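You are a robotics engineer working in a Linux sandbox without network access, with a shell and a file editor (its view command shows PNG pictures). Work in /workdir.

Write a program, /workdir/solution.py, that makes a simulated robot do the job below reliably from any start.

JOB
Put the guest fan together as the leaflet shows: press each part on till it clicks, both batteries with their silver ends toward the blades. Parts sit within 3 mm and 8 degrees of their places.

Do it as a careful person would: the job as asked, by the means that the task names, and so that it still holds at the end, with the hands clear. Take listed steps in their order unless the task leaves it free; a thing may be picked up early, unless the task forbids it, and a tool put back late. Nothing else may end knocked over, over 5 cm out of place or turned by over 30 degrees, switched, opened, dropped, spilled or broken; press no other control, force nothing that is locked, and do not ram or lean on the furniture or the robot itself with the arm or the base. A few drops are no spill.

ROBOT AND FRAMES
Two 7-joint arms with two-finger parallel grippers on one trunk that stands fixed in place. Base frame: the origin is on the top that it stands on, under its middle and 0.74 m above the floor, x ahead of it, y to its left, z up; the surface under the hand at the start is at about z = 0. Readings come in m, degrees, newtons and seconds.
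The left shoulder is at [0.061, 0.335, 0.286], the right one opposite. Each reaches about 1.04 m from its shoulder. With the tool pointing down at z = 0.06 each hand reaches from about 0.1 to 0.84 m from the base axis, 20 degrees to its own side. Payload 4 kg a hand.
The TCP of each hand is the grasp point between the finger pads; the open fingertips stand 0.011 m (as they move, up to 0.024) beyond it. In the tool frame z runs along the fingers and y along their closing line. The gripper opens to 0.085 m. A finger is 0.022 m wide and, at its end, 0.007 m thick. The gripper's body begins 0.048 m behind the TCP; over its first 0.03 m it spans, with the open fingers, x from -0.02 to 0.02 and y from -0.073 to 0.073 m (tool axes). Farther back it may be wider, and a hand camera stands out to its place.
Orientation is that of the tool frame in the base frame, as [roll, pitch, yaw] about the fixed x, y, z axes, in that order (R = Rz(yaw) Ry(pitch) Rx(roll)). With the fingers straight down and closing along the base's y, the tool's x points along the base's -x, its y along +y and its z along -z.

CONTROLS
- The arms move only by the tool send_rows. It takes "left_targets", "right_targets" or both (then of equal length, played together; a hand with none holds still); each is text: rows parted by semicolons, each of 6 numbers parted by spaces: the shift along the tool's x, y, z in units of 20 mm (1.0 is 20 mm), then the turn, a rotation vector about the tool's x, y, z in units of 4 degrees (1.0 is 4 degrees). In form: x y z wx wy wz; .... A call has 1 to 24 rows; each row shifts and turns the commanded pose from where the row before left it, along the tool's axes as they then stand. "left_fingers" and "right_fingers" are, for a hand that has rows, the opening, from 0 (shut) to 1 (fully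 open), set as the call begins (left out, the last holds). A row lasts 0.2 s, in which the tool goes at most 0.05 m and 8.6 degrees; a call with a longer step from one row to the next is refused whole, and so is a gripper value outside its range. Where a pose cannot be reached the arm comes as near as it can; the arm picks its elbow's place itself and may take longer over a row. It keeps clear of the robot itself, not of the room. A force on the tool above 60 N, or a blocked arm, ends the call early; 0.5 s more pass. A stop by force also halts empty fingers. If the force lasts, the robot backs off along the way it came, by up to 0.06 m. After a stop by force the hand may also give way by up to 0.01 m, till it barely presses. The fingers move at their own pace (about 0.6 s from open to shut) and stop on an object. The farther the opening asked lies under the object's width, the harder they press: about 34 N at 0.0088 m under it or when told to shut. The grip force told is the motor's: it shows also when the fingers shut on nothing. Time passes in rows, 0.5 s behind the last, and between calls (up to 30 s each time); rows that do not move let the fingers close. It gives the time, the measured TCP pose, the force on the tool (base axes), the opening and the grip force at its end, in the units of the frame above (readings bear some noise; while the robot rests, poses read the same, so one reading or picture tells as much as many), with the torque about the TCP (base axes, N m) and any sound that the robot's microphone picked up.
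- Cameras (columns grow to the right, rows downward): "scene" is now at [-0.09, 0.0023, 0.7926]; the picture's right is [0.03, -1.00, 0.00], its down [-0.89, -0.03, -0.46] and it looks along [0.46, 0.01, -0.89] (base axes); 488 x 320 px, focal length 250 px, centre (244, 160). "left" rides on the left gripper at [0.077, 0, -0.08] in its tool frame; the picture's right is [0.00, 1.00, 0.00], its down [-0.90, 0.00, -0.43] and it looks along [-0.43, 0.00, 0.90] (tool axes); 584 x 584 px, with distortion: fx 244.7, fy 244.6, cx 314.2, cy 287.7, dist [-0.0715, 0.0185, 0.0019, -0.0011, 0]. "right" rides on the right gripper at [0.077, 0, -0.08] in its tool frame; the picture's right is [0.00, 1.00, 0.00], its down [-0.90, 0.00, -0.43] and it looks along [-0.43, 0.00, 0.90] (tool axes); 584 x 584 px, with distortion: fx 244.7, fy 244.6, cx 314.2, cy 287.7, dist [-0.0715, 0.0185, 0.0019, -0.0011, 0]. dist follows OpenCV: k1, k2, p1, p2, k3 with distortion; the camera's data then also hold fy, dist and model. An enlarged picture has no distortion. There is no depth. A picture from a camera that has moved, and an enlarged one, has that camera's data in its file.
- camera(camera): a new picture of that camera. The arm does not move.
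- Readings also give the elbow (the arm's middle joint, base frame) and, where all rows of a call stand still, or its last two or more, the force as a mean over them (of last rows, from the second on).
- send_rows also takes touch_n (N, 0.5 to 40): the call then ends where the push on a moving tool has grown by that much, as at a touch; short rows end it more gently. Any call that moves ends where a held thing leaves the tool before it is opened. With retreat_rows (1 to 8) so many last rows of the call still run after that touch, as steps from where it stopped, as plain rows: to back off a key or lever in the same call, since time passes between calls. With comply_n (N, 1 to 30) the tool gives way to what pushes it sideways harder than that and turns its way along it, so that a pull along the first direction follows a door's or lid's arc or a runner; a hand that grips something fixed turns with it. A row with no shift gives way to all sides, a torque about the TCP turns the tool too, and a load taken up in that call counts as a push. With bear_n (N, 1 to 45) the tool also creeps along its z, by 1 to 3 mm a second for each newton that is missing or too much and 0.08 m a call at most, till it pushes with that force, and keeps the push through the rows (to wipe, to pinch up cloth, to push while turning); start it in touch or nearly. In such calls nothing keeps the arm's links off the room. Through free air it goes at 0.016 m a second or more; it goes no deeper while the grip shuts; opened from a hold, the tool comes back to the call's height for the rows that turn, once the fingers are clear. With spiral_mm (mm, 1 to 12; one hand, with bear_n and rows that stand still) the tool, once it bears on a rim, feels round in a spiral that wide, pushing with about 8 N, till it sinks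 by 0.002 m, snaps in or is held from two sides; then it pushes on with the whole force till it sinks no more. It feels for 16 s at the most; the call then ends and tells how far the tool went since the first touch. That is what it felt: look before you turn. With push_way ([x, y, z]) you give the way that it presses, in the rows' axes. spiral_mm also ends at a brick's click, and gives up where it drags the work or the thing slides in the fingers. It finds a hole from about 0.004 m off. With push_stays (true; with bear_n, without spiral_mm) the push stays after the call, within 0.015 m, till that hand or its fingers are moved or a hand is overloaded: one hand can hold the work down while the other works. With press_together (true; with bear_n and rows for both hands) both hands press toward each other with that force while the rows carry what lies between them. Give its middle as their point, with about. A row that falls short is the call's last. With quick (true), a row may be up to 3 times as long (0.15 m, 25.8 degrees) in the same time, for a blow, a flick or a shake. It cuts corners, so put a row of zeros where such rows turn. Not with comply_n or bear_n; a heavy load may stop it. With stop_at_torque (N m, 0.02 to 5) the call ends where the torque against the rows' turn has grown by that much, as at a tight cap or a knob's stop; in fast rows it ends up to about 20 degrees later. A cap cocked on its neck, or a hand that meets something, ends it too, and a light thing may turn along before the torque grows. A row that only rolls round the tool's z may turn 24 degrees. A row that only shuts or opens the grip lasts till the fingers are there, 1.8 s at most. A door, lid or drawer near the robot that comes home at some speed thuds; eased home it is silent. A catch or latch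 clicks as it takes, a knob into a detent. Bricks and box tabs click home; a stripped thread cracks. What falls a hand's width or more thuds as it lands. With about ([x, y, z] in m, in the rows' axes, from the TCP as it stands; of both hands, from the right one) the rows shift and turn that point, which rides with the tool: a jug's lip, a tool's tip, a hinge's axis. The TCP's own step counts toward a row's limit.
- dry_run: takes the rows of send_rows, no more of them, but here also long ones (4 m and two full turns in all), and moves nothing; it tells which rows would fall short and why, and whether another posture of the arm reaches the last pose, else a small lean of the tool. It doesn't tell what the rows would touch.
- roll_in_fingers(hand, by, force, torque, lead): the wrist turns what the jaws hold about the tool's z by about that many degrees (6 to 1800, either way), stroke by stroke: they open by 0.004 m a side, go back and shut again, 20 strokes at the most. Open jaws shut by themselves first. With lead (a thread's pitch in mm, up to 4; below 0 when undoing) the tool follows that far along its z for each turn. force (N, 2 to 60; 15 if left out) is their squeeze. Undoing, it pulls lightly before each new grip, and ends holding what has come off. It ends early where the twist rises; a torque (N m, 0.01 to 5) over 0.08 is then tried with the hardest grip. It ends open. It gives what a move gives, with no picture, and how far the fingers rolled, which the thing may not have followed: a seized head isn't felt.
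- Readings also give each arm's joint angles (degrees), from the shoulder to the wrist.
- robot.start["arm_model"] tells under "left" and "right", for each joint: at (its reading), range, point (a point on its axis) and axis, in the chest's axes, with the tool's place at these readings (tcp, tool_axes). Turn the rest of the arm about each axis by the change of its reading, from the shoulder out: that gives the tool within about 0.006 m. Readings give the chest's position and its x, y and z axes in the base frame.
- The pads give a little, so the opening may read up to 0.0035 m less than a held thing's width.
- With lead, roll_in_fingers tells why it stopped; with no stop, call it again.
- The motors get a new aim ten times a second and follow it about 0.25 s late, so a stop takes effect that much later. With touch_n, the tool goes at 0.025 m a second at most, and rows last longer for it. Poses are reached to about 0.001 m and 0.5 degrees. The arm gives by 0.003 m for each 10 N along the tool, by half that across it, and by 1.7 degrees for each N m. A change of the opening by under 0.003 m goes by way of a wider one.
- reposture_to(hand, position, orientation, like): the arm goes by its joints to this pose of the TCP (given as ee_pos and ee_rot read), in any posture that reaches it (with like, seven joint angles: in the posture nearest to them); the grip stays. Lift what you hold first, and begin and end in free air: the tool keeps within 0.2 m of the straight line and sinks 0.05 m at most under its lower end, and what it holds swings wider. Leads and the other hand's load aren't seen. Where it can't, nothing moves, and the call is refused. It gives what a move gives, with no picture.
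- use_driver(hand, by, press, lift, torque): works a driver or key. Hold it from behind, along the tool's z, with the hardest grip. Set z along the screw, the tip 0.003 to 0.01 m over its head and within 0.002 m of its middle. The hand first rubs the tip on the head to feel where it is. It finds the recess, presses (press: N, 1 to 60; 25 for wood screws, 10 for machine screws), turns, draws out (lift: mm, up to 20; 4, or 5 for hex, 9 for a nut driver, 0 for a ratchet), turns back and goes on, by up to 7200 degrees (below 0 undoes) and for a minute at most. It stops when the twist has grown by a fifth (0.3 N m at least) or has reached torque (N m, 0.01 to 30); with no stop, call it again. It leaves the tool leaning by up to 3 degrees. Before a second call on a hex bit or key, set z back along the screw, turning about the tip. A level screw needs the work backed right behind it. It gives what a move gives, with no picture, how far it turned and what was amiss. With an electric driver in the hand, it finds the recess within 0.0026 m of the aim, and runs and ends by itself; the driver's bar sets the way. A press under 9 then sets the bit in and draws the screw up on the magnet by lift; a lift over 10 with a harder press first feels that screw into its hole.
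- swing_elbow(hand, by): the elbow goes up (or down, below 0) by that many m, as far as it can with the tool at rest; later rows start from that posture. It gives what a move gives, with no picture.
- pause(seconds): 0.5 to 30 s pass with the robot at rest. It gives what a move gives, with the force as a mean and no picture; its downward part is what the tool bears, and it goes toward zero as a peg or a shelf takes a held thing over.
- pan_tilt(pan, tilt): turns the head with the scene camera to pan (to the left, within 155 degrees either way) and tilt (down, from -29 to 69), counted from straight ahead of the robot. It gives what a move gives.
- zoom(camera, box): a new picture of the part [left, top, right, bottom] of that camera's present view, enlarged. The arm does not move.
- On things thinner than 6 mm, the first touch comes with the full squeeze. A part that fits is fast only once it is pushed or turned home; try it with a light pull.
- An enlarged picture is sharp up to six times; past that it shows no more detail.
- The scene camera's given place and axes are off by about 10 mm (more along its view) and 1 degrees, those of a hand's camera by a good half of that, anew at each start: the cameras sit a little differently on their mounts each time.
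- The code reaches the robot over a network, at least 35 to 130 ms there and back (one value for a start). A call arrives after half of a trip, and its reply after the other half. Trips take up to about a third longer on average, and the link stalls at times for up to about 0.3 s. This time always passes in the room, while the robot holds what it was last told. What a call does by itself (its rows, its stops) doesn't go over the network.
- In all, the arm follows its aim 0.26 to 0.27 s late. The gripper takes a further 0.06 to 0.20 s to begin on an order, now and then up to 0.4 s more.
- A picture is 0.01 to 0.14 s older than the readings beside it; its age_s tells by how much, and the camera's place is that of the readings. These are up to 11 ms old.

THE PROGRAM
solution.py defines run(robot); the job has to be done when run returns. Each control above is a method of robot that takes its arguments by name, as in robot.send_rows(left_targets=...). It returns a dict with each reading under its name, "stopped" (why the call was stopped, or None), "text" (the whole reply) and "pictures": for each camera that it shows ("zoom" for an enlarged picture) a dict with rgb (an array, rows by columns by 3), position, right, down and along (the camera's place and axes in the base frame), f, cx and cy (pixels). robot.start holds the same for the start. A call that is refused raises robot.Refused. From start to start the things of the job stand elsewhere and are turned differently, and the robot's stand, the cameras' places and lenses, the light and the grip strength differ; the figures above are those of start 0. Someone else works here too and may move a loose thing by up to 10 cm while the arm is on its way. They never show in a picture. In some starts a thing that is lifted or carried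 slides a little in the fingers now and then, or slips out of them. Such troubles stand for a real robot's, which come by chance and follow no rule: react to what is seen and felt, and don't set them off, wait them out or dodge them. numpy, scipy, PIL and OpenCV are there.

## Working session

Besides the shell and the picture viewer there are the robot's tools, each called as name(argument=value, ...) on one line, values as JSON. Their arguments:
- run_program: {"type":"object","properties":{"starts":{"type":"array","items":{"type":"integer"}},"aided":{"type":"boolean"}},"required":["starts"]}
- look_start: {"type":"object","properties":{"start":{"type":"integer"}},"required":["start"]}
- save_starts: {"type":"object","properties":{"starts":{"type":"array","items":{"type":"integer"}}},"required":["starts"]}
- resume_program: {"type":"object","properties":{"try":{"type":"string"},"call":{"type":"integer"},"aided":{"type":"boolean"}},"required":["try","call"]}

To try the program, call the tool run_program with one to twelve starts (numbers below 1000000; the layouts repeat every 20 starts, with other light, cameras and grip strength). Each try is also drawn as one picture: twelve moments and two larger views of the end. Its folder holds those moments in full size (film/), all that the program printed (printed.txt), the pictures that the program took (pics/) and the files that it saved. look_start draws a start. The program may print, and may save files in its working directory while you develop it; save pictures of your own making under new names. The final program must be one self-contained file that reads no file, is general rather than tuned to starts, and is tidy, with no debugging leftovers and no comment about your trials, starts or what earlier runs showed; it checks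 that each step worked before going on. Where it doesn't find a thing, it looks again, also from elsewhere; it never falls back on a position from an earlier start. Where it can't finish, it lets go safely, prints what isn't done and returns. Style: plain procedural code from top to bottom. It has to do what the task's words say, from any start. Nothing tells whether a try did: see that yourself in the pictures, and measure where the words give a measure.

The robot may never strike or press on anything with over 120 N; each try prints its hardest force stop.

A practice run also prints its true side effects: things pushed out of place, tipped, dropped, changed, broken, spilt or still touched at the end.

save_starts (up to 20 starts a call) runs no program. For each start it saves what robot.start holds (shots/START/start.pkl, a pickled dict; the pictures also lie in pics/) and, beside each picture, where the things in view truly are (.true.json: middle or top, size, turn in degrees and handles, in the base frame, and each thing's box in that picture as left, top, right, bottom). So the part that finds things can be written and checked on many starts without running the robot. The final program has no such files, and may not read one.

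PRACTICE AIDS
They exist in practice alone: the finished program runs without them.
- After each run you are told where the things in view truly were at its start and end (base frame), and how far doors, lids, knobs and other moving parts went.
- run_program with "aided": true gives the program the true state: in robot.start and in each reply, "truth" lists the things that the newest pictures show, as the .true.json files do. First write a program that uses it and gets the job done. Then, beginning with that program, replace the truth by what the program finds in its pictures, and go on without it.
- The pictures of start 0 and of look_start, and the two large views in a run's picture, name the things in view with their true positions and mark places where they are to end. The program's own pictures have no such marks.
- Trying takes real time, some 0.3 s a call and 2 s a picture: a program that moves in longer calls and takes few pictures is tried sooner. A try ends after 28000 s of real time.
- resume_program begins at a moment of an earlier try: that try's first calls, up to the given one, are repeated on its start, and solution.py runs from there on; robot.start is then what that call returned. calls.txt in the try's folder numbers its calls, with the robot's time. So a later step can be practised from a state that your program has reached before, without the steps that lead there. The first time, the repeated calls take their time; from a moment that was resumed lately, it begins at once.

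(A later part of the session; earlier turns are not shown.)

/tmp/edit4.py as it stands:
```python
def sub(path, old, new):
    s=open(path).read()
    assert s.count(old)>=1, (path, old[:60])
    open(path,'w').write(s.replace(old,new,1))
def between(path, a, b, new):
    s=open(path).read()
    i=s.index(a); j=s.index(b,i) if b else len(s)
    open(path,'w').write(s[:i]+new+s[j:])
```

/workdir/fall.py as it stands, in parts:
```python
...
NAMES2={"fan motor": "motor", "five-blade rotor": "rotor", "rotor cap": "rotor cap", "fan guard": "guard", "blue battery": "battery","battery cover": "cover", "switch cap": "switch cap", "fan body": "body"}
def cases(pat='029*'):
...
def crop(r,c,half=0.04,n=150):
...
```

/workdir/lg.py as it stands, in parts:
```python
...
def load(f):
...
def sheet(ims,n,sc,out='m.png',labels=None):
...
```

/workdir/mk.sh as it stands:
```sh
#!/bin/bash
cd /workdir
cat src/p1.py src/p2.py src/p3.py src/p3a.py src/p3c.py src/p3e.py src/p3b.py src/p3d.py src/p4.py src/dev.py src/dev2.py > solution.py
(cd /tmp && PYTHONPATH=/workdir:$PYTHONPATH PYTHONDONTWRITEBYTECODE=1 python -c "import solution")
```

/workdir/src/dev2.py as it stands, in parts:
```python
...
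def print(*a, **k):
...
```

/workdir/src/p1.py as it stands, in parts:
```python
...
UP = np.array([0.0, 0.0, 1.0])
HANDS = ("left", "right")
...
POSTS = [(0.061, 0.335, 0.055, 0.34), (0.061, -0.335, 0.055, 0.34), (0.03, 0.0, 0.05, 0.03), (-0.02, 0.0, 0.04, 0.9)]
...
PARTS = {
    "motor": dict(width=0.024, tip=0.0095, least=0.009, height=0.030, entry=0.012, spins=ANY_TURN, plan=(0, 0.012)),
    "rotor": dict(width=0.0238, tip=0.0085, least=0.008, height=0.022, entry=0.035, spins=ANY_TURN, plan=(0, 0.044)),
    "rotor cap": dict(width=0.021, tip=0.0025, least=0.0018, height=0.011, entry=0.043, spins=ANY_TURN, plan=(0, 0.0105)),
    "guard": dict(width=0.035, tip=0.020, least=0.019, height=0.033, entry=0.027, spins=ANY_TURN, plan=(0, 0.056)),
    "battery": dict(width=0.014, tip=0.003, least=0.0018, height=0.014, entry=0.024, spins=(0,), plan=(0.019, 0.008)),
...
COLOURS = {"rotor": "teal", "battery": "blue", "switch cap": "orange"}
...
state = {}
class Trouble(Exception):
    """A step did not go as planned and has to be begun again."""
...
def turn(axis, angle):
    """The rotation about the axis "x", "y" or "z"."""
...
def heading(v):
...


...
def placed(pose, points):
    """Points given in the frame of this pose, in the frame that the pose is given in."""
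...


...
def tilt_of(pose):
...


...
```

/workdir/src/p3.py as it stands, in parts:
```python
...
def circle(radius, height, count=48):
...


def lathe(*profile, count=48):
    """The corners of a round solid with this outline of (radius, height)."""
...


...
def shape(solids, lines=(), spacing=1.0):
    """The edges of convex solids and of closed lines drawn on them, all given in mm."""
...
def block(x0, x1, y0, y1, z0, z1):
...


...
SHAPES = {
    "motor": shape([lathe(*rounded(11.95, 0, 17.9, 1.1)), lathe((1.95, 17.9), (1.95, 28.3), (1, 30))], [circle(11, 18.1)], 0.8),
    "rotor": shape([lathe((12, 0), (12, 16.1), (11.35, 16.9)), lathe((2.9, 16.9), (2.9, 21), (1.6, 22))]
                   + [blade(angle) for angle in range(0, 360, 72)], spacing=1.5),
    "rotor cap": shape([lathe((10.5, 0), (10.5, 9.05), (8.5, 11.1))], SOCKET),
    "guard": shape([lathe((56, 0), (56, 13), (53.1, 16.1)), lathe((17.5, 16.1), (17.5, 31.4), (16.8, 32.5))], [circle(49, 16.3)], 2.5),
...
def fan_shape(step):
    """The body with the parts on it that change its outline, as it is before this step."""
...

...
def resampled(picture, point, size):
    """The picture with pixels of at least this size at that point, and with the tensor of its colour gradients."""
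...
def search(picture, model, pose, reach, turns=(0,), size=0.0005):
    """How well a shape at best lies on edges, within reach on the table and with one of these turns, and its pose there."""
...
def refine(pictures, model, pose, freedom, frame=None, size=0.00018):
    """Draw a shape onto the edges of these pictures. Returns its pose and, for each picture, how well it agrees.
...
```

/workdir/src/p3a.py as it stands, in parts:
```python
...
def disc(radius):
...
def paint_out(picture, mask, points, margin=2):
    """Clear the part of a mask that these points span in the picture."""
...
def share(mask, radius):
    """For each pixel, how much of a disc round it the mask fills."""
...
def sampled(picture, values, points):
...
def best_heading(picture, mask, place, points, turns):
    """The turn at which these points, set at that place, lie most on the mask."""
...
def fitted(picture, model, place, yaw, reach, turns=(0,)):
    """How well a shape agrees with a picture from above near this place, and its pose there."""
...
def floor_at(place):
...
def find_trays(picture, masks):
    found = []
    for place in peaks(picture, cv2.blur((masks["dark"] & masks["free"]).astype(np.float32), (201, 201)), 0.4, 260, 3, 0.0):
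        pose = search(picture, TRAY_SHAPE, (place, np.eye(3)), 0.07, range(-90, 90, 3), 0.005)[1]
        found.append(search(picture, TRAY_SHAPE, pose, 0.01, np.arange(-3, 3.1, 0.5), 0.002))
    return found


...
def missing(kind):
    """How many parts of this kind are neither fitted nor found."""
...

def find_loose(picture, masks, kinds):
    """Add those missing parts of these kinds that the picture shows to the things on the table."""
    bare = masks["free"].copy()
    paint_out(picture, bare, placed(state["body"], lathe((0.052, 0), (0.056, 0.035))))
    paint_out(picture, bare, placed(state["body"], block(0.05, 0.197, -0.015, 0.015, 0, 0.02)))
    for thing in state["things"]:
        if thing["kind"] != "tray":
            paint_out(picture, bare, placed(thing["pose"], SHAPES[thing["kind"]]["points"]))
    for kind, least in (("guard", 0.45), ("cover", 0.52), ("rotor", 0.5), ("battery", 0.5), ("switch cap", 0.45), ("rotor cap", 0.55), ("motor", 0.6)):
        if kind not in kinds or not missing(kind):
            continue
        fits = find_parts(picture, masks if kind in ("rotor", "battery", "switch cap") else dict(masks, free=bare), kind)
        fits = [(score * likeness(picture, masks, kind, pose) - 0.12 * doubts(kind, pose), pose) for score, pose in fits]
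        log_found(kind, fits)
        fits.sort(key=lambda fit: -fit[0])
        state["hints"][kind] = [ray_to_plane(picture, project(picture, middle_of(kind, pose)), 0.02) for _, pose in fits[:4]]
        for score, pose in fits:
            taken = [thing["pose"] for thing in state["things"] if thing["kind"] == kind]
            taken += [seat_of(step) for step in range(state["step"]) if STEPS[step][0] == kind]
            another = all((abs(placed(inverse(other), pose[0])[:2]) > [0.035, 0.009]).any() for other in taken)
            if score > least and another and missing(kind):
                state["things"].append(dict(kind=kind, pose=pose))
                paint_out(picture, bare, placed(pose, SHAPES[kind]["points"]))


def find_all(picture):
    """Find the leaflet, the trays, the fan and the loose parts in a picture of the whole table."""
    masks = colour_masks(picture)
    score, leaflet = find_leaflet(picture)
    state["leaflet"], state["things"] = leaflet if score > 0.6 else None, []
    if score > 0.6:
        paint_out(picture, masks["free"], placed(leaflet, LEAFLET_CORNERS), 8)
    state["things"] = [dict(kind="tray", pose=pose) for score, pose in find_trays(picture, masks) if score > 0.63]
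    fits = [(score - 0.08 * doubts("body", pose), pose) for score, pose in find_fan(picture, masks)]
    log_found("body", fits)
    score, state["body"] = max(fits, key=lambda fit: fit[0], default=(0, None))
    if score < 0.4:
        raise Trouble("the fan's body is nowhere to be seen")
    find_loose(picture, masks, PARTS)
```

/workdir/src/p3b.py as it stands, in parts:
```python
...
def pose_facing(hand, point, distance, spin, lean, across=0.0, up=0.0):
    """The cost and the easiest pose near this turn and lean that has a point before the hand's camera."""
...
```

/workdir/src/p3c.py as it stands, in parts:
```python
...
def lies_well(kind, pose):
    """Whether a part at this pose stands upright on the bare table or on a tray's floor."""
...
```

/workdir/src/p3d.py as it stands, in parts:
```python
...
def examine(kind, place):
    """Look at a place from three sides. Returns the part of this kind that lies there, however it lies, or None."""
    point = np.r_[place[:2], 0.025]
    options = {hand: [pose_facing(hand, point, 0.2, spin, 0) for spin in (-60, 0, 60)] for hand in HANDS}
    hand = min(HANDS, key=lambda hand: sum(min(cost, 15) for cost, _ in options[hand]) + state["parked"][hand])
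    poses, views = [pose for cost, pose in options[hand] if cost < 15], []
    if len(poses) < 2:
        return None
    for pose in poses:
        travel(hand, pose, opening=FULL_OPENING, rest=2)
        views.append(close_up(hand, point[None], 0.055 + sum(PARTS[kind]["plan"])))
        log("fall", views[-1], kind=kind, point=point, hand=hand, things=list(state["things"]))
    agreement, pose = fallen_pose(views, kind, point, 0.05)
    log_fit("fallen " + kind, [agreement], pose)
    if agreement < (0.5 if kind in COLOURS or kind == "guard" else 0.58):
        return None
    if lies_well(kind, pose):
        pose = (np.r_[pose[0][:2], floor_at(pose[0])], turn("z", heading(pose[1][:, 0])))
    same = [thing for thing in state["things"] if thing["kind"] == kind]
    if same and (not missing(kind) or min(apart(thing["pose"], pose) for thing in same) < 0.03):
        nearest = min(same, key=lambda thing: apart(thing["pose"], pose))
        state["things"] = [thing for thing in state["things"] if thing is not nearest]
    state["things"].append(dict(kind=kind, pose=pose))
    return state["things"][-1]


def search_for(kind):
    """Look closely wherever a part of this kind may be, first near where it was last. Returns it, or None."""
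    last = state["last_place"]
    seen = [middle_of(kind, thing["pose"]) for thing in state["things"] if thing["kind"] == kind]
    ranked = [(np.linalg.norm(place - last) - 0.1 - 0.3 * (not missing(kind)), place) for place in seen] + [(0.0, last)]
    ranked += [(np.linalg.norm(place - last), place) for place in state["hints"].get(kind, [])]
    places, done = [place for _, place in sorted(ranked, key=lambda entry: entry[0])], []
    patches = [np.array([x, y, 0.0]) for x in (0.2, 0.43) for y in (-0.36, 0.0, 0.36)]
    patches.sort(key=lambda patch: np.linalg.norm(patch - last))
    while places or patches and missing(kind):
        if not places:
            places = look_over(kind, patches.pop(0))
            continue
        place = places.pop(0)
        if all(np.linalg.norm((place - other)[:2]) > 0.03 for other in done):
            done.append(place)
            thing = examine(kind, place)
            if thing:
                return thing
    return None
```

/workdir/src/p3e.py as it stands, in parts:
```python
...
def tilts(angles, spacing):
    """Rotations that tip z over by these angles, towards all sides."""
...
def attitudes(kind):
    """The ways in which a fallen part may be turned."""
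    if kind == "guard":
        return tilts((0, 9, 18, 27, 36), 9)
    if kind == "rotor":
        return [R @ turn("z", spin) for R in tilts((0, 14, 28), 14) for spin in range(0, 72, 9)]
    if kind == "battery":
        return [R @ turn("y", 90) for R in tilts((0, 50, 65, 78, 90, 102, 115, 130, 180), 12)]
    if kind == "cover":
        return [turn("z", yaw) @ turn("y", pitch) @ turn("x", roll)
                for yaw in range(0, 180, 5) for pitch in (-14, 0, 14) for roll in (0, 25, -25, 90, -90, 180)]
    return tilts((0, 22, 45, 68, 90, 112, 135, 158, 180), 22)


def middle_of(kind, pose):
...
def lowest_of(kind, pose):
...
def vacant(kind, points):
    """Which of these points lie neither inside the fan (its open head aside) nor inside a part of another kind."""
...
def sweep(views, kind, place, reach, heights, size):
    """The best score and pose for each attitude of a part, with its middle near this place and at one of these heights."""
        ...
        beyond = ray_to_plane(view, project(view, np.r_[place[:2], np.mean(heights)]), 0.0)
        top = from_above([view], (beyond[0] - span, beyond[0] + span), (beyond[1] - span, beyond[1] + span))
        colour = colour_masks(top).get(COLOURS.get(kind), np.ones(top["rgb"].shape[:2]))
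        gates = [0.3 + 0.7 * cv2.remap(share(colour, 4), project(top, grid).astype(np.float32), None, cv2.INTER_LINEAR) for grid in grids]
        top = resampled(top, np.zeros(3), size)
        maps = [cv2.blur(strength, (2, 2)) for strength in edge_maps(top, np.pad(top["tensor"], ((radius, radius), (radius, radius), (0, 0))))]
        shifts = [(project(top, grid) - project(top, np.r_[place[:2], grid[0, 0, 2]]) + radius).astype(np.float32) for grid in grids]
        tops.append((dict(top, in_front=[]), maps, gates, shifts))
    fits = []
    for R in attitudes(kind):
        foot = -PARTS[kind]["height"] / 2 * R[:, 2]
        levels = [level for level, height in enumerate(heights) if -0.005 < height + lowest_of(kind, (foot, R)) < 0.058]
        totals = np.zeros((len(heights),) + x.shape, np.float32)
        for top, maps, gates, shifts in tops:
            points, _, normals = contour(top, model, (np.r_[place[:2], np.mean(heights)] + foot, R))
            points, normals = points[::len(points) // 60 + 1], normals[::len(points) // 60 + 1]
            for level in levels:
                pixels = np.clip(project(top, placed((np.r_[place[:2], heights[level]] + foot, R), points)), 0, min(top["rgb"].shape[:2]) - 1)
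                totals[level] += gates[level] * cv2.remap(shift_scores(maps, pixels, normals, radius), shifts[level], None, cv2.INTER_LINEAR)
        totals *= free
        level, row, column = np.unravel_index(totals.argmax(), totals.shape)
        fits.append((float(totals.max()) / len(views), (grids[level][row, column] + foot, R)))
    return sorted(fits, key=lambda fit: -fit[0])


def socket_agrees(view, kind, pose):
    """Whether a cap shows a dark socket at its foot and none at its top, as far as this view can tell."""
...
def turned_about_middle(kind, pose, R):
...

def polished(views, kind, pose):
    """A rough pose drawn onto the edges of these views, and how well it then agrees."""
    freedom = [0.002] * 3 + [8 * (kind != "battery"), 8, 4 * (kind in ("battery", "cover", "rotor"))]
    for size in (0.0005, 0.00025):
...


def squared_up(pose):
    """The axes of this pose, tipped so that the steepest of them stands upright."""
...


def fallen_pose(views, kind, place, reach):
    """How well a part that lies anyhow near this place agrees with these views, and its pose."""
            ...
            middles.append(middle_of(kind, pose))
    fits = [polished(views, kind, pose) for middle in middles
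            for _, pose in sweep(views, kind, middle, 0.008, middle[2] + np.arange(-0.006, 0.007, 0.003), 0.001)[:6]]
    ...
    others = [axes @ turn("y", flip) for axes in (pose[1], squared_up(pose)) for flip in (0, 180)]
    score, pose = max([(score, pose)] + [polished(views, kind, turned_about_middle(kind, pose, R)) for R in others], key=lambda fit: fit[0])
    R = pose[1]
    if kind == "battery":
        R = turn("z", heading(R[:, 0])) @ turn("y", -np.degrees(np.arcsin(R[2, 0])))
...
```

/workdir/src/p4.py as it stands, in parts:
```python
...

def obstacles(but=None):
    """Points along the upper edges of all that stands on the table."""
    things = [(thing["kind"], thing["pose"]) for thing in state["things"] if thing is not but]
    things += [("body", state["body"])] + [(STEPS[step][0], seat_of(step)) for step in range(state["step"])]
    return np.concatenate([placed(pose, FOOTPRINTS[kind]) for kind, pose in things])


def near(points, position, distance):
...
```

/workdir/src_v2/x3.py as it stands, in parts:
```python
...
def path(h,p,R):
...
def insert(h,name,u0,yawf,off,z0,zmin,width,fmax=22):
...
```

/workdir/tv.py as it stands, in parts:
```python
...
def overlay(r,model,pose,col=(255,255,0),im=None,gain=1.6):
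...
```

```bash
cd /workdir; cat > /tmp/t2.py <<'EOF'
import sys; sys.path.insert(0,'/workdir')
from fall import *
C=cases('037_start125');ims=[]
for c in C[:4]:
    r=c['views'][0]
    state.update(things=r['things'],body=r['body'],step=r['step'],held=None)
    t=c['truth'];p0=(np.r_[t['centre'][:2],0.005],np.eye(3))
    a,p=polished(c['views'],'motor',p0)
    print(len(c['views']),r['point'],t['centre'],'upright',round(a,2),p[0]*1e3,tilt_of(p),[round(x,2) for x in refine(c['views'],SHAPES['motor'],p,[0.0001]*3+[0,0,0],None,0.00025)[1]],vacant('motor',middle_of('motor',p)))
    S=sweep(c['views'],'motor',r['point'],0.05,np.arange(0.006,0.07,0.007),0.002)
    print([(round(s,2),(middle_of('motor',q)*1e3).round().tolist(),round(tilt_of(q))) for s,q in S[:5]])
    for v in c['views']:
        v=dict(v);v['rgb']=overlay(v,SHAPES['motor'],p,gain=1);ims.append(crop(v,t['centre'],0.035,220))
sheet(ims,5,1)
EOF
OMP_NUM_THREADS=1 python /tmp/t2.py
```

```text
3 [0.21 0.39 0.03] [0.212, 0.385, 0.02] upright 0.49 [211.31 385.12   5.07] 4.863688691938446 [0.44, 0.51, 0.53] True
[(0.75, [209.0, 382.0, 13.0], 158), (0.73, [211.0, 382.0, 13.0], 158), (0.68, [211.0, 386.0, 20.0], 135), (0.67, [211.0, 384.0, 13.0], 180), (0.66, [209.0, 386.0, 20.0], 135)]
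3 [0.21 0.39 0.03] [0.212, 0.385, 0.02] upright 0.49 [211.8  384.61   2.79] 4.396778614621786 [0.49, 0.51, 0.51] True
[(0.75, [211.0, 382.0, 13.0], 158), (0.75, [209.0, 382.0, 13.0], 158), (0.69, [211.0, 384.0, 13.0], 180), (0.69, [211.0, 386.0, 20.0], 135), (0.68, [213.0, 386.0, 13.0], 158)]
3 [0.21 0.39 0.03] [0.212, 0.385, 0.02] upright 0.52 [209.75 386.66   4.22] 3.343083324888466 [0.54, 0.51, 0.52] True
[(0.76, [211.0, 381.0, 13.0], 158), (0.74, [209.0, 385.0, 13.0], 180), (0.72, [207.0, 381.0, 13.0], 158), (0.71, [213.0, 385.0, 13.0], 158), (0.68, [211.0, 391.0, 13.0], 158)]
3 [0.21 0.39 0.03] [0.212, 0.385, 0.02] upright 0.49 [211.34 385.61   4.94] 3.3752802748730506 [0.43, 0.53, 0.55] True
[(0.77, [212.0, 382.0, 13.0], 158), (0.74, [210.0, 382.0, 13.0], 158), (0.69, [210.0, 386.0, 13.0], 180), (0.69, [210.0, 384.0, 13.0], 135), (0.69, [212.0, 386.0, 20.0], 135)]
```

View /workdir/m.png

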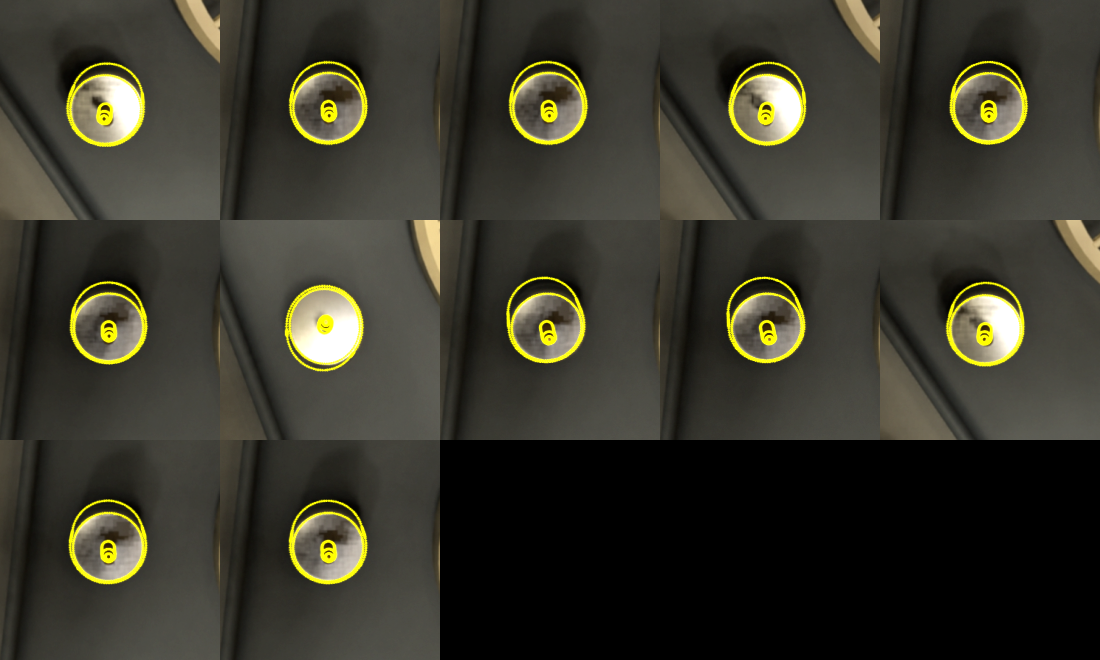

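```bash
cd /workdir; cat > /tmp/e5.py <<'EOF'
exec(open('/tmp/edit4.py').read())
between('src/p3a.py','def find_loose(','    for kind, least in (("guard"','''def bare_table(picture, masks):
    """The mask of what is neither the robot nor the fan nor a part that has been found."""
    bare = masks["free"].copy()
    paint_out(picture, bare, placed(state["body"], lathe((0.052, 0), (0.056, 0.035))))
    paint_out(picture, bare, placed(state["body"], block(0.05, 0.197, -0.015, 0.015, 0, 0.02)))
    for x, y, radius, _ in POSTS:
        paint_out(picture, bare, circle(radius, 0) + [x, y, 0])
    for thing in state["things"]:
        if thing["kind"] != "tray":
            paint_out(picture, bare, placed(thing["pose"], SHAPES[thing["kind"]]["points"]))
    return bare


def new_spots(picture, masks):
    """The places on the bare table with edges that the scene camera did not see there at first."""
    fine = resampled(picture, np.zeros(3), 0.001)
    edges = np.sqrt(np.linalg.norm(fine["tensor"], axis=2)) / fine["faint"]
    at_first = state.setdefault("first_edges", cv2.dilate(edges, disc(2)))
    fresh = np.clip(edges - 1.5 * at_first - 0.5, 0, 1) * cv2.erode(bare_table(picture, masks), disc(3))
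    return peaks(picture, cv2.GaussianBlur(fresh, (0, 0), 6), 0.05, 45, 3, 0.01)


def find_loose(picture, masks, kinds):
    """Add those missing parts of these kinds that the picture shows to the things on the table."""
    bare = bare_table(picture, masks)
''')
sub('src/p3a.py','''    find_loose(picture, masks, PARTS)
''','''    find_loose(picture, masks, PARTS)
    state["hints"]["new"] = new_spots(picture, masks)
''')
EOF
python /tmp/e5.py; cat > /tmp/t3.py <<'EOF'
import sys; sys.path.insert(0,'/workdir')
from fall import *
log_found=lambda *a:None
_peaks=peaks
def peaks(picture,values,least,spacing,count,height):
    if spacing==45: state['V']=values.copy()
    return _peaks(picture,values,least,spacing,count,height)
import tv; tv.peaks=peaks; tv.log_found=log_found
ims=[]
for run in sys.argv[1:]:
    state.clear();state.update(mistaken=[],hints={},held=None)
    R=[load(f) for f in sorted(glob.glob('runs/%s/log*_top.pkl'%run))]
    R=[r for r in R if r['rgb'].shape[1]>1000]
    for r in R[:1]+R[1:][:2]:
        state['step']=r['step']
        try: find_all(r)
        except Trouble as e: print(e);continue
        if r is R[0]: continue
        V=state['V']
        print(run,'%.0f'%r['t'],r['step'],[((p[:2]*1e3).round().astype(int).tolist(),round(float(sampled(r,V,(p+0.01*UP)[None])[0]),2)) for p in state['hints']['new']],'missing',[k for k in PARTS if missing(k)>0],
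              [(NAMES2[t['name']],(np.array(t['centre'][:2])*1e3).round().astype(int).tolist()) for t in r['truth'] if t['name'] in NAMES2 and NAMES2[t['name']]!='body' and missing(NAMES2[t['name']])>0])
        im=r['rgb'].copy();im[...,0]=np.maximum(im[...,0],np.clip(V*1500,0,255));ims.append(im)
sheet(ims[:6],2,0.45)
EOF
OMP_NUM_THREADS=1 python /tmp/t3.py 037_start124 037_start125 037_start83 030_start92 029_start100 029_start101 029_start103 029_start106 029_start113 029_start114 029_start117
```

```text
037_start124 112 0 [([228, 588], 0.28), ([221, 543], 0.24), ([108, -549], 0.18)] missing [] []
037_start124 243 2 [([254, -56], 0.91), ([228, 588], 0.28), ([221, 543], 0.23)] missing ['rotor cap'] [('rotor cap', [259, -38])]
037_start125 118 0 [([242, 632], 0.35), ([225, 571], 0.29), ([122, 493], 0.24)] missing [] []
037_start125 190 0 [([228, 605], 0.09)] missing [] []
037_start83 288 4 [([71, 448], 0.44), ([230, -631], 0.4), ([418, 17], 0.29)] missing [] []
030_start92 314 3 [([108, -27], 0.7), ([153, -26], 0.36), ([70, 481], 0.29)] missing ['guard', 'cover'] [('guard', [126, 9]), ('cover', [186, -328])]
030_start92 466 4 [([69, 481], 0.31), ([210, 632], 0.24), ([63, 58], 0.24)] missing ['cover'] [('cover', [186, -328])]
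029_start100 343 1 [([142, 86], 0.95), ([132, 42], 0.94), ([175, 117], 0.85)] missing ['rotor cap', 'guard', 'cover'] [('rotor cap', [196, 82]), ('guard', [163, 66]), ('cover', [346, -88])]
029_start101 429 3 [([355, 21], 0.99), ([369, 104], 0.96), ([313, 7], 0.74)] missing ['guard'] [('guard', [318, 48])]
029_start103 373 4 [([60, 457], 0.34), ([422, -8], 0.34), ([193, 618], 0.29)] missing [] []
029_start106 394 1 [([387, -186], 0.99), ([430, -198], 0.95), ([467, -173], 0.9)] missing ['rotor cap', 'guard'] [('rotor cap', [351, -82]), ('guard', [377, -147])]
the fan's body is nowhere to be seen
029_start114 152 0 [([280, 189], 0.98), ([98, 571], 0.32), ([211, -608], 0.31)] missing ['motor'] [('motor', [278, 186])]
029_start114 496 0 [([280, 190], 0.98), ([428, 12], 0.95), ([309, -39], 0.89)] missing ['motor', 'rotor cap', 'battery', 'cover'] [('motor', [278, 186]), ('rotor cap', [371, 44]), ('battery', [432, -3]), ('battery', [414, -105]), ('cover', [368, -23])]
the fan's body is nowhere to be seen
```

```bash
cd /workdir; cat > /tmp/e6.py <<'EOF'
exec(open('/tmp/edit4.py').read())
sub('src/p3a.py','(0, 0), 6), 0.05, 45, 3, 0.01)','(0, 0), 6), 0.5, 45, 3, 0.01)')
sub('src/p3a.py','''    found = []
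    for place in peaks(picture, share(mask, 54), 0.25, 70, 5, 0.02):
        yaw = best_heading(picture, mask, place, spine, range(0, 360, 3))
        found.append(fitted(picture, fan_shape(state["step"]), place, yaw, 0.03, range(-12, 13, 2)))
    return found
''','''    guesses = [(place, best_heading(picture, mask, place, spine, range(0, 360, 3))) for place in peaks(picture, share(mask, 54), 0.25, 70, 5, 0.02)]
    if state["body"] is not None:
        guesses.append((state["body"][0], heading(state["body"][1][:, 0])))
    return [fitted(picture, fan_shape(state["step"]), place, yaw, 0.03, range(-12, 13, 2)) for place, yaw in guesses]
''')
sub('src/p3a.py','''    score, state["body"] = max(fits, key=lambda fit: fit[0], default=(0, None))
    if score < 0.4:
        raise Trouble("the fan's body is nowhere to be seen")
''','''    score, body = max(fits, key=lambda fit: fit[0], default=(0, None))
    if score < 0.33:
        raise Trouble("the fan's body is nowhere to be seen")
    state["body"] = body
''')
between('src/p3e.py','def polished(','def squared_up(','''def can_rest(kind, pose):
    """Whether a part can stay at this pose: flat on the table or on a tray, or else leaning on another thing."""
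    lowest, tilt = lowest_of(kind, pose), tilt_of(pose)
    flat = abs(pose[1][2]).max() > 0.985 if kind == "cover" else kind == "battery" and abs(pose[1][2, 0]) < 0.15 \\
        or min(abs(tilt - stable) for stable in (0, 90, 180)[:2 if kind == "motor" else 3]) < 10 or kind in ("guard", "rotor") and tilt > 140
    if lowest < -0.004 or flat and lowest < floor_at(pose[0]) + 0.006:
        return lowest >= -0.004
    others = near(obstacles(but_kind=kind), pose[0], 0.1)
    return np.linalg.norm(placed(pose, SHAPES[kind]["points"][::3])[:, None] - others, axis=2).min(initial=1.0) < 0.01


def polished(views, kind, pose):
    """A rough pose drawn onto the edges of these views, and how well it then agrees."""
    freedom = [0.002] * 3 + [8 * (kind != "battery"), 8, 4 * (kind in ("battery", "cover", "rotor"))]
    for size in (0.0005, 0.00025):
        pose, agreement = refine(views, SHAPES[kind], pose, freedom, (middle_of(kind, pose), pose[1]), size)
    score = np.mean([a * (1 if socket_agrees(view, kind, pose) else 0.75) for a, view in zip(agreement, views)])
    return score * (1 if can_rest(kind, pose) else 0.6), pose


''')
sub('src/p3e.py','''    score, pose = max([(score, pose)] + [polished(views, kind, turned_about_middle(kind, pose, R)) for R in others], key=lambda fit: fit[0])
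''','''    others = [turned_about_middle(kind, pose, R) for R in others]
    upright = turn("z", heading(pose[1][:, 0]))
    others.append(search(views[0], SHAPES[kind], (middle_of(kind, pose) * [1, 1, 0] + floor_at(pose[0]) * UP, upright), 0.008)[1])
    score, pose = max([(score, pose)] + [polished(views, kind, other) for other in others], key=lambda fit: fit[0])
''')
between('src/p4.py','def obstacles(','    things += [("body"','''def obstacles(but=None, but_kind=None):
    """Points along the upper edges of all that stands on the table."""
    things = [(thing["kind"], thing["pose"]) for thing in state["things"] if thing is not but and thing["kind"] != but_kind]
''')
sub('src/p3d.py','''    options = {hand: [pose_facing(hand, point, 0.2, spin, 0) for spin in (-60, 0, 60)] for hand in HANDS}''',
'''    options = {hand: [pose_facing(hand, point, 0.2, *way) for way in ((-60, 0), (0, -10), (60, 0))] for hand in HANDS}''')
sub('src/p3d.py','''    ranked += [(np.linalg.norm(place - last), place) for place in state["hints"].get(kind, [])]
''','''    ranked += [(0.1 * np.linalg.norm(place - last) - 0.08, place) for place in state["hints"]["new"]]
    on_fan = placed(state["body"], [[along, 0, 0.02] for along in (0, 0.09, 0.16)])
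    ranked += [(0.5 * np.linalg.norm(place - last), place) for place in on_fan if missing(kind)]
    ranked += [(0.1 + np.linalg.norm(place - last), place) for place in state["hints"].get(kind, [])]
''')
EOF
python /tmp/e6.py; cat > tfall.py <<'EOF'
from fall import *
from multiprocessing import Pool
C=[c for p in (sys.argv[2] if len(sys.argv)>2 else '029*').split(',') for c in cases(p)]
def one(i):
    c=C[i];k=os.environ.get('AS',c['kind']);t=c['truth'];cv2.setNumThreads(1);r=c['views'][0]
    things=r['things']
    if c['run'].startswith('029'): things=[x for x in things]
    state.update(things=things,body=r['body'],step=r['step'],held=None)
    t0=time.time();a,p=fallen_pose(c['views'],k,c['views'][0]['point'],0.05)
    P=placed(p,SHAPES[k]['points']);mid=middle_of(k,p)
    tl=tilt_of(p) if k!='battery' else abs(np.degrees(np.arcsin(p[1][2,0])))
    if not t or np.linalg.norm((r['point']-t['centre'])[:2])>0.075: return i,p,'%d %s a%.2f NONE t%.0f;'%(i,k[:7],a,tl)
    return i,p,'%d %s a%.2f d%.1f z%.1f t%.0f/%d;'%(i,k[:7],a,np.linalg.norm((mid-t['centre'])[:2])*1e3,(mid[2]-t['centre'][2])*1e3,tl,t['tilt'])
if __name__=='__main__':
    I=[i for i,c in enumerate(C) if (sys.argv[1]=='all' or c['kind'] in sys.argv[1].split(',') or str(i) in sys.argv[1].split(','))]
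    with Pool(2) as pool: R=pool.map(one,I,1)
    ims=[]
    for i,p,s in sorted(R,key=lambda r:C[r[0]]['kind']):
        print(s,end=' ');r=dict(C[i]['views'][-1]);r['rgb']=overlay(r,SHAPES[C[i]['kind']],p,gain=1)
        ims.append(crop(r,middle_of(C[i]['kind'],p),np.abs(SHAPES[C[i]['kind']]['points']).max()*1.2+0.005,150))
    sheet(ims,8,1,labels=[str(r[0]) for r in sorted(R,key=lambda r:C[r[0]]['kind'])])
EOF
time OMP_NUM_THREADS=1 python tfall.py all '029*,037*,030_start108,030_start114'
```

```text
3 battery a0.71 d0.6 z-0.7 t0/0; 7 battery a0.72 d0.8 z-0.7 t1/45; 8 battery a0.74 d0.5 z-0.6 t0/88; 11 battery a0.73 d0.6 z-0.3 t1/117; 12 battery a0.66 d1.2 z0.3 t1/18; 15 battery a0.69 d0.5 z-0.7 t2/126; 16 battery a0.66 d0.9 z0.2 t0/18; 23 battery a0.69 d1.4 z-0.9 t2/45; 27 battery a0.70 d0.1 z-1.0 t1/171; 30 battery a0.73 d1.1 z0.6 t27/108; 32 battery a0.69 d0.6 z0.3 t2/117; 33 battery a0.76 d42.5 z-19.9 t1/145; 56 battery a0.73 d0.8 z-0.2 t1/36; 63 battery a0.74 d0.0 z-0.6 t0/0; 4 cover a0.73 d1.5 z-0.9 t92/90; 10 cover a0.77 d0.6 z0.8 t1/0; 24 cover a0.63 d1.4 z-1.9 t91/90; 31 cover a0.82 d0.1 z-1.2 t161/161; 5 guard a0.67 d0.4 z0.4 t20/20; 6 guard a0.75 d0.1 z-0.3 t14/13; 19 guard a0.71 d1.1 z0.2 t19/19; 26 guard a0.70 d0.3 z0.2 t18/17; 36 guard a0.65 d0.9 z0.3 t14/13; 20 motor a0.68 d0.8 z-0.2 t0/0; 37 motor a0.76 d1.3 z-0.2 t0/0; 39 motor a0.72 d0.4 z-0.5 t0/0; 57 motor a0.39 d45.3 z7.4 t168/0; 58 motor a0.49 d1.6 z0.4 t5/0; 59 motor a0.51 d2.0 z-0.8 t3/0; 60 motor a0.49 d1.7 z-0.0 t3/0; 61 motor a0.61 d1.6 z-0.1 t90/91; 62 motor a0.70 d1.3 z-1.6 t1/0; 67 motor a0.69 d0.4 z-1.1 t1/0; 0 rotor a0.69 d3.4 z-1.8 t23/23; 14 rotor a0.67 d3.0 z-0.2 t7/7; 25 rotor a0.63 d3.0 z-1.9 t29/29; 64 rotor a0.29 NONE t148; 65 rotor a0.79 d2.7 z0.4 t1/0; 66 rotor a0.76 d2.7 z-0.0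 t0/0; 1 rotor c a0.45 d21.3 z8.3 t39/136; 18 rotor c a0.45 d1.3 z1.8 t2/87; 21 rotor c a0.78 d0.8 z-0.3 t178/180; 29 rotor c a0.79 d0.5 z-0.4 t0/0; 34 rotor c a0.79 d0.4 z-0.2 t0/0; 38 rotor c a0.78 d1.0 z-0.3 t1/0; 40 rotor c a0.19 NONE t73; 41 rotor c a0.40 NONE t91; 42 rotor c a0.35 NONE t128; 43 rotor c a0.45 d71.0 z4.3 t89/83; 44 rotor c a0.44 NONE t102; 45 rotor c a0.33 NONE t128; 46 rotor c a0.34 NONE t128; 47 rotor c a0.42 NONE t106; 48 rotor c a0.36 NONE t65; 49 rotor c a0.37 NONE t96; 50 rotor c a0.36 NONE t128; 51 rotor c a0.00 NONE t40; 52 rotor c a0.35 NONE t56; 53 rotor c a0.37 NONE t65; 54 rotor c a0.43 d60.2 z10.7 t117/83; 55 rotor c a0.81 d0.4 z-0.2 t0/0; 2 switch  a0.76 d0.5 z-0.2 t88/88; 9 switch  a0.87 d0.1 z-0.6 t0/0; 13 switch  a0.86 d0.4 z-0.4 t179/180; 17 switch  a0.84 d0.7 z-1.3 t1/0; 22 switch  a0.73 d0.6 z-0.3 t1/0; 28 switch  a0.79 d0.9 z-0.2 t90/90; 35 switch  a0.85 d1.0 z0.3 t179/180; 
real	2m39.496s
user	5m6.733s
sys	0m3.865s
```

```bash
cd /workdir; cat > /tmp/e7.py <<'EOF'
exec(open('/tmp/edit4.py').read())
sub('src/p3e.py','''    return tilts((0, 22, 45, 68, 90, 112, 135, 158, 180), 22)
''','''    return tilts((0, 22, 45, 68, 90, 112, 135) + (158, 180) * (kind != "motor"), 22)
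''')
between('src/p3e.py','    fits = [polished(views, kind, pose) for middle in middles','    R = pose[1]\n','''    fits = []
    for middle in middles:
        rough = [pose for _, pose in sweep(views, kind, middle, 0.008, middle[2] + np.arange(-0.006, 0.007, 0.003), 0.001)[:6]]
        standing = (np.r_[middle[:2], floor_at(middle)], turn("z", heading(rough[0][1][:, 0])))
        fits += [polished(views, kind, pose) for pose in rough + [search(views[0], SHAPES[kind], standing, 0.008)[1]]]
    pose = max(fits, key=lambda fit: fit[0])[1]
    fits += [polished(views, kind, turned_about_middle(kind, pose, axes @ turn("y", flip))) for axes in (pose[1], squared_up(pose)) for flip in (0, 180)]
    score, pose = max(fits, key=lambda fit: fit[0])
''')
between('src/p3e.py','def can_rest(','def polished(','''def lies_flat(kind, pose):
    """Whether a part is turned so that it would stay so on a level floor."""
    tilt = tilt_of(pose)
    if kind == "cover":
        return abs(pose[1][2]).max() > 0.985
    if kind == "battery":
        return not 0.15 < abs(pose[1][2, 0]) < 0.985
    if kind in ("guard", "rotor"):
        return not 10 < tilt < 140
    return tilt < 10 or abs(tilt - 90) < 10 or tilt > 170


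def can_rest(kind, pose):
    """Whether a part can stay at this pose: flat on the table or on a tray, or else leaning on another thing."""
    lowest = lowest_of(kind, pose)
    if lowest < -0.004 or lies_flat(kind, pose) and lowest < floor_at(pose[0]) + 0.006:
        return lowest >= -0.004
    others = near(obstacles(but_kind=kind), pose[0], 0.1)
    return np.linalg.norm(placed(pose, SHAPES[kind]["points"][::3])[:, None] - others, axis=2).min(initial=1.0) < 0.01


''')
sub('src/p3d.py','''    if agreement < (0.5 if kind in COLOURS or kind == "guard" else 0.58):
''','''    if agreement < (0.47 if lies_well(kind, pose) else 0.52):
''')
EOF
python /tmp/e7.py; time OMP_NUM_THREADS=1 python tfall.py all '029*,037*,030_start108,030_start114' | tr ';' '\n' | awk '{a=$0; sub(/.* a/,"",a); if (a+0<0.6 || $0 ~ / d[0-9][0-9]/) printf "%s;", $0}'; ./mk.sh
```

```text
 33 battery a0.76 d42.5 z-19.9 t1/145; 57 motor a0.49 d1.6 z0.1 t5/0; 58 motor a0.56 d1.5 z-0.4 t1/0; 59 motor a0.52 d2.0 z-0.8 t3/0; 60 motor a0.54 d0.8 z-3.4 t1/0; 64 rotor a0.29 NONE t148; 1 rotor c a0.45 d21.3 z8.3 t39/136; 18 rotor c a0.45 d1.3 z1.8 t2/87; 40 rotor c a0.19 NONE t73; 41 rotor c a0.40 NONE t91; 42 rotor c a0.35 NONE t128; 43 rotor c a0.45 d71.0 z4.3 t89/83; 44 rotor c a0.44 NONE t102; 45 rotor c a0.33 NONE t128; 46 rotor c a0.34 NONE t128; 47 rotor c a0.42 NONE t106; 48 rotor c a0.36 NONE t65; 49 rotor c a0.37 NONE t96; 50 rotor c a0.36 NONE t128; 51 rotor c a0.00 NONE t40; 52 rotor c a0.35 NONE t56; 53 rotor c a0.37 NONE t65; 54 rotor c a0.43 d60.2 z10.7 t117/83; ;real	2m38.026s
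user	5m3.674s
sys	0m4.035s
```

run_program(starts=[117,90,121,122,125,124,126,127], aided=true)

```text
start 117: the program ran to its end; ended at 510 s after 389 calls; force stops 0; side effects: none; picture: runs/038_start117/film.png
truly, at the start (base frame, m): fan body middle [0.324, 0.049, 0.013], turned -88.0 degrees; fan motor middle [0.121, 0.099, 0.015], turned 146.0 degrees; five-blade rotor middle [0.252, 0.334, 0.016], turned -44.0 degrees; rotor cap middle [0.178, 0.181, 0.006], turned -60.0 degrees; fan guard middle [0.39, 0.356, 0.021], turned -94.0 degrees; blue battery middle [0.421, -0.234, 0.012], turned 54.0 degrees; blue battery middle [0.146, -0.195, 0.007], turned -9.0 degrees; battery cover middle [0.126, -0.057, 0.009], turned -145.0 degrees; switch cap middle [0.385, -0.346, 0.011], turned -138.0 degrees; guest fan leaflet middle [0.59, -0.005, 0.133], turned -91.0 degrees; fan head tray middle [0.325, 0.35, 0.006], turned -94.0 degrees; fan handle tray middle [0.329, -0.242, 0.006], turned -90.0 degrees
truly, at the end (base frame, m): fan body middle [0.321, 0.047, 0.013], turned -88.0 degrees; fan motor middle [0.318, 0.119, 0.019], turned 133.0 degrees; five-blade rotor middle [0.321, 0.119, 0.032], turned -9.0 degrees; rotor cap middle [0.318, 0.119, 0.044], turned 17.0 degrees; fan guard middle [0.318, 0.119, 0.037], turned -137.0 degrees; blue battery middle [0.324, -0.043, 0.019], turned -88.0 degrees; battery cover middle [0.323, -0.015, 0.021], turned -88.0 degrees
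92/0 Trying again: the motor is no longer where it was
510/8 The fan is put together.

start 90: the program ran to its end; ended at 675 s after 495 calls; force stops 0; side effects: none; picture: runs/038_start90/film.png
truly, at the start (base frame, m): fan body middle [0.293, 0.057, 0.013], turned -165.0 degrees; fan motor middle [0.476, 0.21, 0.015], turned -89.0 degrees; five-blade rotor middle [0.291, 0.393, 0.016], turned 117.0 degrees; rotor cap middle [0.328, 0.228, 0.006], turned -154.0 degrees; fan guard middle [0.424, 0.405, 0.021], turned -86.0 degrees; blue battery middle [0.247, -0.078, 0.007], turned -6.0 degrees; blue battery middle [0.47, -0.141, 0.012], turned -2.0 degrees; battery cover middle [0.424, -0.257, 0.014], turned 0.0 degrees; switch cap middle [0.386, -0.332, 0.011], turned 157.0 degrees; fan head tray middle [0.36, 0.39, 0.006], turned -86.0 degrees; fan handle tray middle [0.371, -0.225, 0.006], turned -90.0 degrees; guest fan leaflet middle [0.668, 0.07, 0.133], turned -89.0 degrees
truly, at the end (base frame, m): fan body middle [0.289, 0.059, 0.013], turned -165.0 degrees; fan motor middle [0.359, 0.078, 0.019], turned -75.0 degrees; five-blade rotor middle [0.356, 0.08, 0.032], turned 148.0 degrees; rotor cap middle [0.359, 0.078, 0.044], turned -49.0 degrees; fan guard middle [0.359, 0.079, 0.037], turned -27.0 degrees; blue battery middle [0.257, 0.05, 0.019], turned -164.0 degrees; battery cover middle [0.229, 0.043, 0.021], turned 16.0 degrees; switch cap middle [0.297, 0.062, 0.018], turned -89.0 degrees
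539/7 Trying again: the switch cap does not come over its stem
675/8 The fan is put together.

start 121: the program ran to its end; ended at 615 s after 444 calls; force stops 0; side effects: none; picture: runs/038_start121/film.png
truly, at the start (base frame, m): fan body middle [0.326, 0.059, 0.013], turned -2.0 degrees; fan motor middle [0.209, -0.11, 0.015], turned -151.0 degrees; five-blade rotor middle [0.284, 0.24, 0.016], turned 116.0 degrees; rotor cap middle [0.254, -0.045, 0.006], turned 21.0 degrees; fan guard middle [0.396, 0.313, 0.021], turned -75.0 degrees; blue battery middle [0.314, -0.155, 0.007], turned -122.0 degrees; blue battery middle [0.341, -0.332, 0.012], turned -8.0 degrees; battery cover middle [0.427, -0.345, 0.014], turned 109.0 degrees; switch cap middle [0.198, -0.211, 0.006], turned 142.0 degrees; guest fan leaflet middle [0.645, -0.131, 0.133], turned -87.0 degrees; fan head tray middle [0.336, 0.286, 0.006], turned -75.0 degrees; fan handle tray middle [0.371, -0.325, 0.006], turned -90.0 degrees
truly, at the end (base frame, m): fan body middle [0.338, 0.06, 0.013], turned -2.0 degrees; fan motor middle [0.266, 0.062, 0.019], turned 176.0 degrees; five-blade rotor middle [0.265, 0.064, 0.032], turned 113.0 degrees; fan guard middle [0.266, 0.062, 0.037], turned -137.0 degrees; battery cover middle [0.4, 0.058, 0.021], turned 179.0 degrees; switch cap middle [0.33, 0.06, 0.018], turned -118.0 degrees
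133/1 Trying again: the rotor is no longer where it was
615/8 The fan is put together.

start 122: the program ran to its end; ended at 617 s after 468 calls; force stops 0; side effects: none; picture: runs/038_start122/film.png
truly, at the start (base frame, m): fan body middle [0.246, -0.062, 0.013], turned -18.0 degrees; fan motor middle [0.196, 0.06, 0.015], turned 146.0 degrees; five-blade rotor middle [0.218, 0.322, 0.016], turned -105.0 degrees; rotor cap middle [0.455, 0.269, 0.006], turned 112.0 degrees; fan guard middle [0.342, 0.296, 0.021], turned -90.0 degrees; blue battery middle [0.217, -0.292, 0.012], turned -152.0 degrees; blue battery middle [0.213, -0.336, 0.012], turned 7.0 degrees; battery cover middle [0.368, -0.227, 0.014], turned 39.0 degrees; switch cap middle [0.307, -0.301, 0.011], turned 65.0 degrees; fan handle tray middle [0.312, -0.286, 0.006], turned -89.0 degrees; guest fan leaflet middle [0.602, -0.03, 0.133], turned -93.0 degrees; fan head tray middle [0.277, 0.286, 0.006], turned -90.0 degrees
truly, at the end (base frame, m): fan body middle [0.249, -0.062, 0.013], turned -18.0 degrees; fan motor middle [0.18, -0.04, 0.019], turned 144.0 degrees; five-blade rotor middle [0.181, -0.043, 0.032], turned -72.0 degrees; rotor cap middle [0.18, -0.04, 0.044], turned 50.0 degrees; fan guard middle [0.18, -0.04, 0.037], turned 163.0 degrees; battery cover middle [0.309, -0.081, 0.021], turned 163.0 degrees; switch cap middle [0.241, -0.06, 0.018], turned 169.0 degrees
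226/3 Trying again: the guard is no longer where it was
617/8 The fan is put together.

start 125: the program ran to its end; ended at 648 s after 457 calls; force stops 0; side effects: none; picture: runs/038_start125/film.png
truly, at the start (base frame, m): fan body middle [0.196, 0.05, 0.013], turned -90.0 degrees; fan motor middle [0.2, 0.393, 0.02], turned 119.0 degrees; five-blade rotor middle [0.38, 0.182, 0.011], turned -151.0 degrees; rotor cap middle [0.147, 0.352, 0.006], turned -138.0 degrees; fan guard middle [0.303, 0.395, 0.021], turned -163.0 degrees; blue battery middle [0.416, 0.018, 0.007], turned 47.0 degrees; blue battery middle [0.348, -0.138, 0.012], turned 50.0 degrees; battery cover middle [0.419, -0.215, 0.014], turned 76.0 degrees; switch cap middle [0.294, -0.3, 0.011], turned -71.0 degrees; guest fan leaflet middle [0.597, 0.061, 0.133], turned -93.0 degrees; fan handle tray middle [0.312, -0.226, 0.006], turned -91.0 degrees; fan head tray middle [0.321, 0.345, 0.006], turned -90.0 degrees
truly, at the end (base frame, m): fan body middle [0.195, 0.053, 0.013], turned -89.0 degrees; fan motor middle [0.193, 0.126, 0.02], turned 167.0 degrees; five-blade rotor middle [0.195, 0.124, 0.033], turned -51.0 degrees; rotor cap middle [0.193, 0.126, 0.045], turned -32.0 degrees; fan guard middle [0.193, 0.126, 0.037], turned 108.0 degrees; blue battery middle [0.196, 0.02, 0.02], turned -89.0 degrees; blue battery middle [0.197, -0.037, 0.019], turned -89.0 degrees; battery cover middle [0.196, -0.009, 0.021], turned 91.0 degrees
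104/0 Trying again: the motor is no longer held
200/0 Trying again: the motor has slid in the fingers
648/8 The fan is put together.

start 124: the program ran to its end; ended at 1013 s after 707 calls; force stops 0; side effects: none; picture: runs/038_start124/film.png
truly, at the start (base frame, m): fan body middle [0.44, -0.006, 0.013], turned -102.0 degrees; fan motor middle [0.261, 0.164, 0.02], turned -45.0 degrees; five-blade rotor middle [0.295, 0.308, 0.016], turned -84.0 degrees; rotor cap middle [0.184, -0.016, 0.006], turned -57.0 degrees; fan guard middle [0.451, 0.232, 0.021], turned -103.0 degrees; blue battery middle [0.196, -0.076, 0.007], turned -95.0 degrees; blue battery middle [0.351, -0.374, 0.012], turned 33.0 degrees; battery cover middle [0.323, -0.268, 0.014], turned 178.0 degrees; switch cap middle [0.334, -0.22, 0.011], turned -51.0 degrees; fan head tray middle [0.366, 0.278, 0.006], turned -84.0 degrees; fan handle tray middle [0.347, -0.328, 0.006], turned -87.0 degrees; guest fan leaflet middle [0.653, -0.045, 0.133], turned -89.0 degrees
truly, at the end (base frame, m): fan body middle [0.439, -0.01, 0.013], turned -104.0 degrees; fan motor middle [0.457, 0.06, 0.019], turned -30.0 degrees; five-blade rotor middle [0.46, 0.062, 0.032], turned 35.0 degrees; rotor cap middle [0.457, 0.06, 0.044], turned 18.0 degrees; fan guard middle [0.457, 0.06, 0.037], turned -42.0 degrees; blue battery middle [0.431, -0.043, 0.019], turned -104.0 degrees; blue battery middle [0.417, -0.098, 0.019], turned -104.0 degrees; battery cover middle [0.463, -0.099, 0.009], turned -108.0 degrees; switch cap middle [0.334, -0.22, 0.011], turned -51.0 degrees
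155/1 Trying again: stopped in row 6 (right hand): the held thing left the tool; the commanded pose is now the measured one
334/4 Trying again: stopped in row 9 (right hand): the held thing left the tool; the commanded pose is now the measured one
510/6 Trying again: the cover is no longer held
546/6 Trying again: there is no way to grip the cover
589/6 Trying again: there is no way to grip the cover
631/6 Trying again: there is no way to grip the cover
702/6 Trying again: the cover is no longer where it was
739/6 Trying again: there is no way to grip the cover
782/6 Trying again: there is no way to grip the cover
825/6 Trying again: there is no way to grip the cover
868/6 Trying again: there is no way to grip the cover
910/6 Trying again: there is no way to grip the cover
953/6 Trying again: there is no way to grip the cover
995/6 Trying again: there is no way to grip the cover
1013/6 Not fitted: cover, switch cap

start 126: the program ran to its end; ended at 518 s after 393 calls; force stops 0; side effects: none; picture: runs/038_start126/film.png
truly, at the start (base frame, m): fan body middle [0.377, -0.026, 0.013], turned 89.0 degrees; fan motor middle [0.185, -0.027, 0.015], turned 124.0 degrees; five-blade rotor middle [0.274, 0.251, 0.016], turned 145.0 degrees; rotor cap middle [0.513, 0.005, 0.006], turned -174.0 degrees; fan guard middle [0.422, 0.287, 0.021], turned -89.0 degrees; blue battery middle [0.486, -0.081, 0.007], turned -46.0 degrees; blue battery middle [0.297, -0.073, 0.007], turned -90.0 degrees; battery cover middle [0.455, -0.289, 0.014], turned -85.0 degrees; switch cap middle [0.202, -0.24, 0.006], turned -44.0 degrees; guest fan leaflet middle [0.648, -0.096, 0.133], turned -90.0 degrees; fan head tray middle [0.357, 0.275, 0.006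], turned -89.0 degrees; fan handle tray middle [0.376, -0.333, 0.006], turned -91.0 degrees
truly, at the end (base frame, m): fan body middle [0.378, -0.022, 0.013], turned 90.0 degrees; fan motor middle [0.378, -0.094, 0.019], turned 93.0 degrees; five-blade rotor middle [0.377, -0.091, 0.032], turned 114.0 degrees; rotor cap middle [0.378, -0.094, 0.044], turned -127.0 degrees; fan guard middle [0.378, -0.094, 0.037], turned -105.0 degrees; blue battery middle [0.379, 0.012, 0.019], turned 90.0 degrees; blue battery middle [0.379, 0.069, 0.019], turned 90.0 degrees; battery cover middle [0.379, 0.04, 0.021], turned -90.0 degrees
518/8 The fan is put together.

start 127: the program ran to its end; ended at 554 s after 400 calls; force stops 0; side effects: none; picture: runs/038_start127/film.png
truly, at the start (base frame, m): fan body middle [0.304, -0.048, 0.013], turned -91.0 degrees; fan motor middle [0.112, -0.003, 0.015], turned 71.0 degrees; five-blade rotor middle [0.204, 0.326, 0.016], turned -90.0 degrees; rotor cap middle [0.232, 0.126, 0.006], turned -21.0 degrees; fan guard middle [0.346, 0.236, 0.021], turned -144.0 degrees; blue battery middle [0.403, -0.094, 0.007], turned -47.0 degrees; blue battery middle [0.29, -0.254, 0.012], turned 85.0 degrees; battery cover middle [0.375, -0.377, 0.014], turned -31.0 degrees; switch cap middle [0.148, -0.142, 0.006], turned -173.0 degrees; guest fan leaflet middle [0.542, 0.057, 0.133], turned -91.0 degrees; fan head tray middle [0.272, 0.289, 0.006], turned -90.0 degrees; fan handle tray middle [0.321, -0.322, 0.006], turned -94.0 degrees
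truly, at the end (base frame, m): fan body middle [0.305, -0.054, 0.013], turned -91.0 degrees; fan motor middle [0.307, 0.018, 0.019], turned 157.0 degrees; five-blade rotor middle [0.309, 0.02, 0.032], turned 35.0 degrees; rotor cap middle [0.307, 0.018, 0.044], turned 55.0 degrees; fan guard middle [0.307, 0.018, 0.037], turned -54.0 degrees; blue battery middle [0.304, -0.088, 0.019], turned -92.0 degrees; battery cover middle [0.303, -0.116, 0.021], turned 88.0 degrees; switch cap middle [0.305, -0.046, 0.018], turned -174.0 degrees
554/8 The fan is put together.
```

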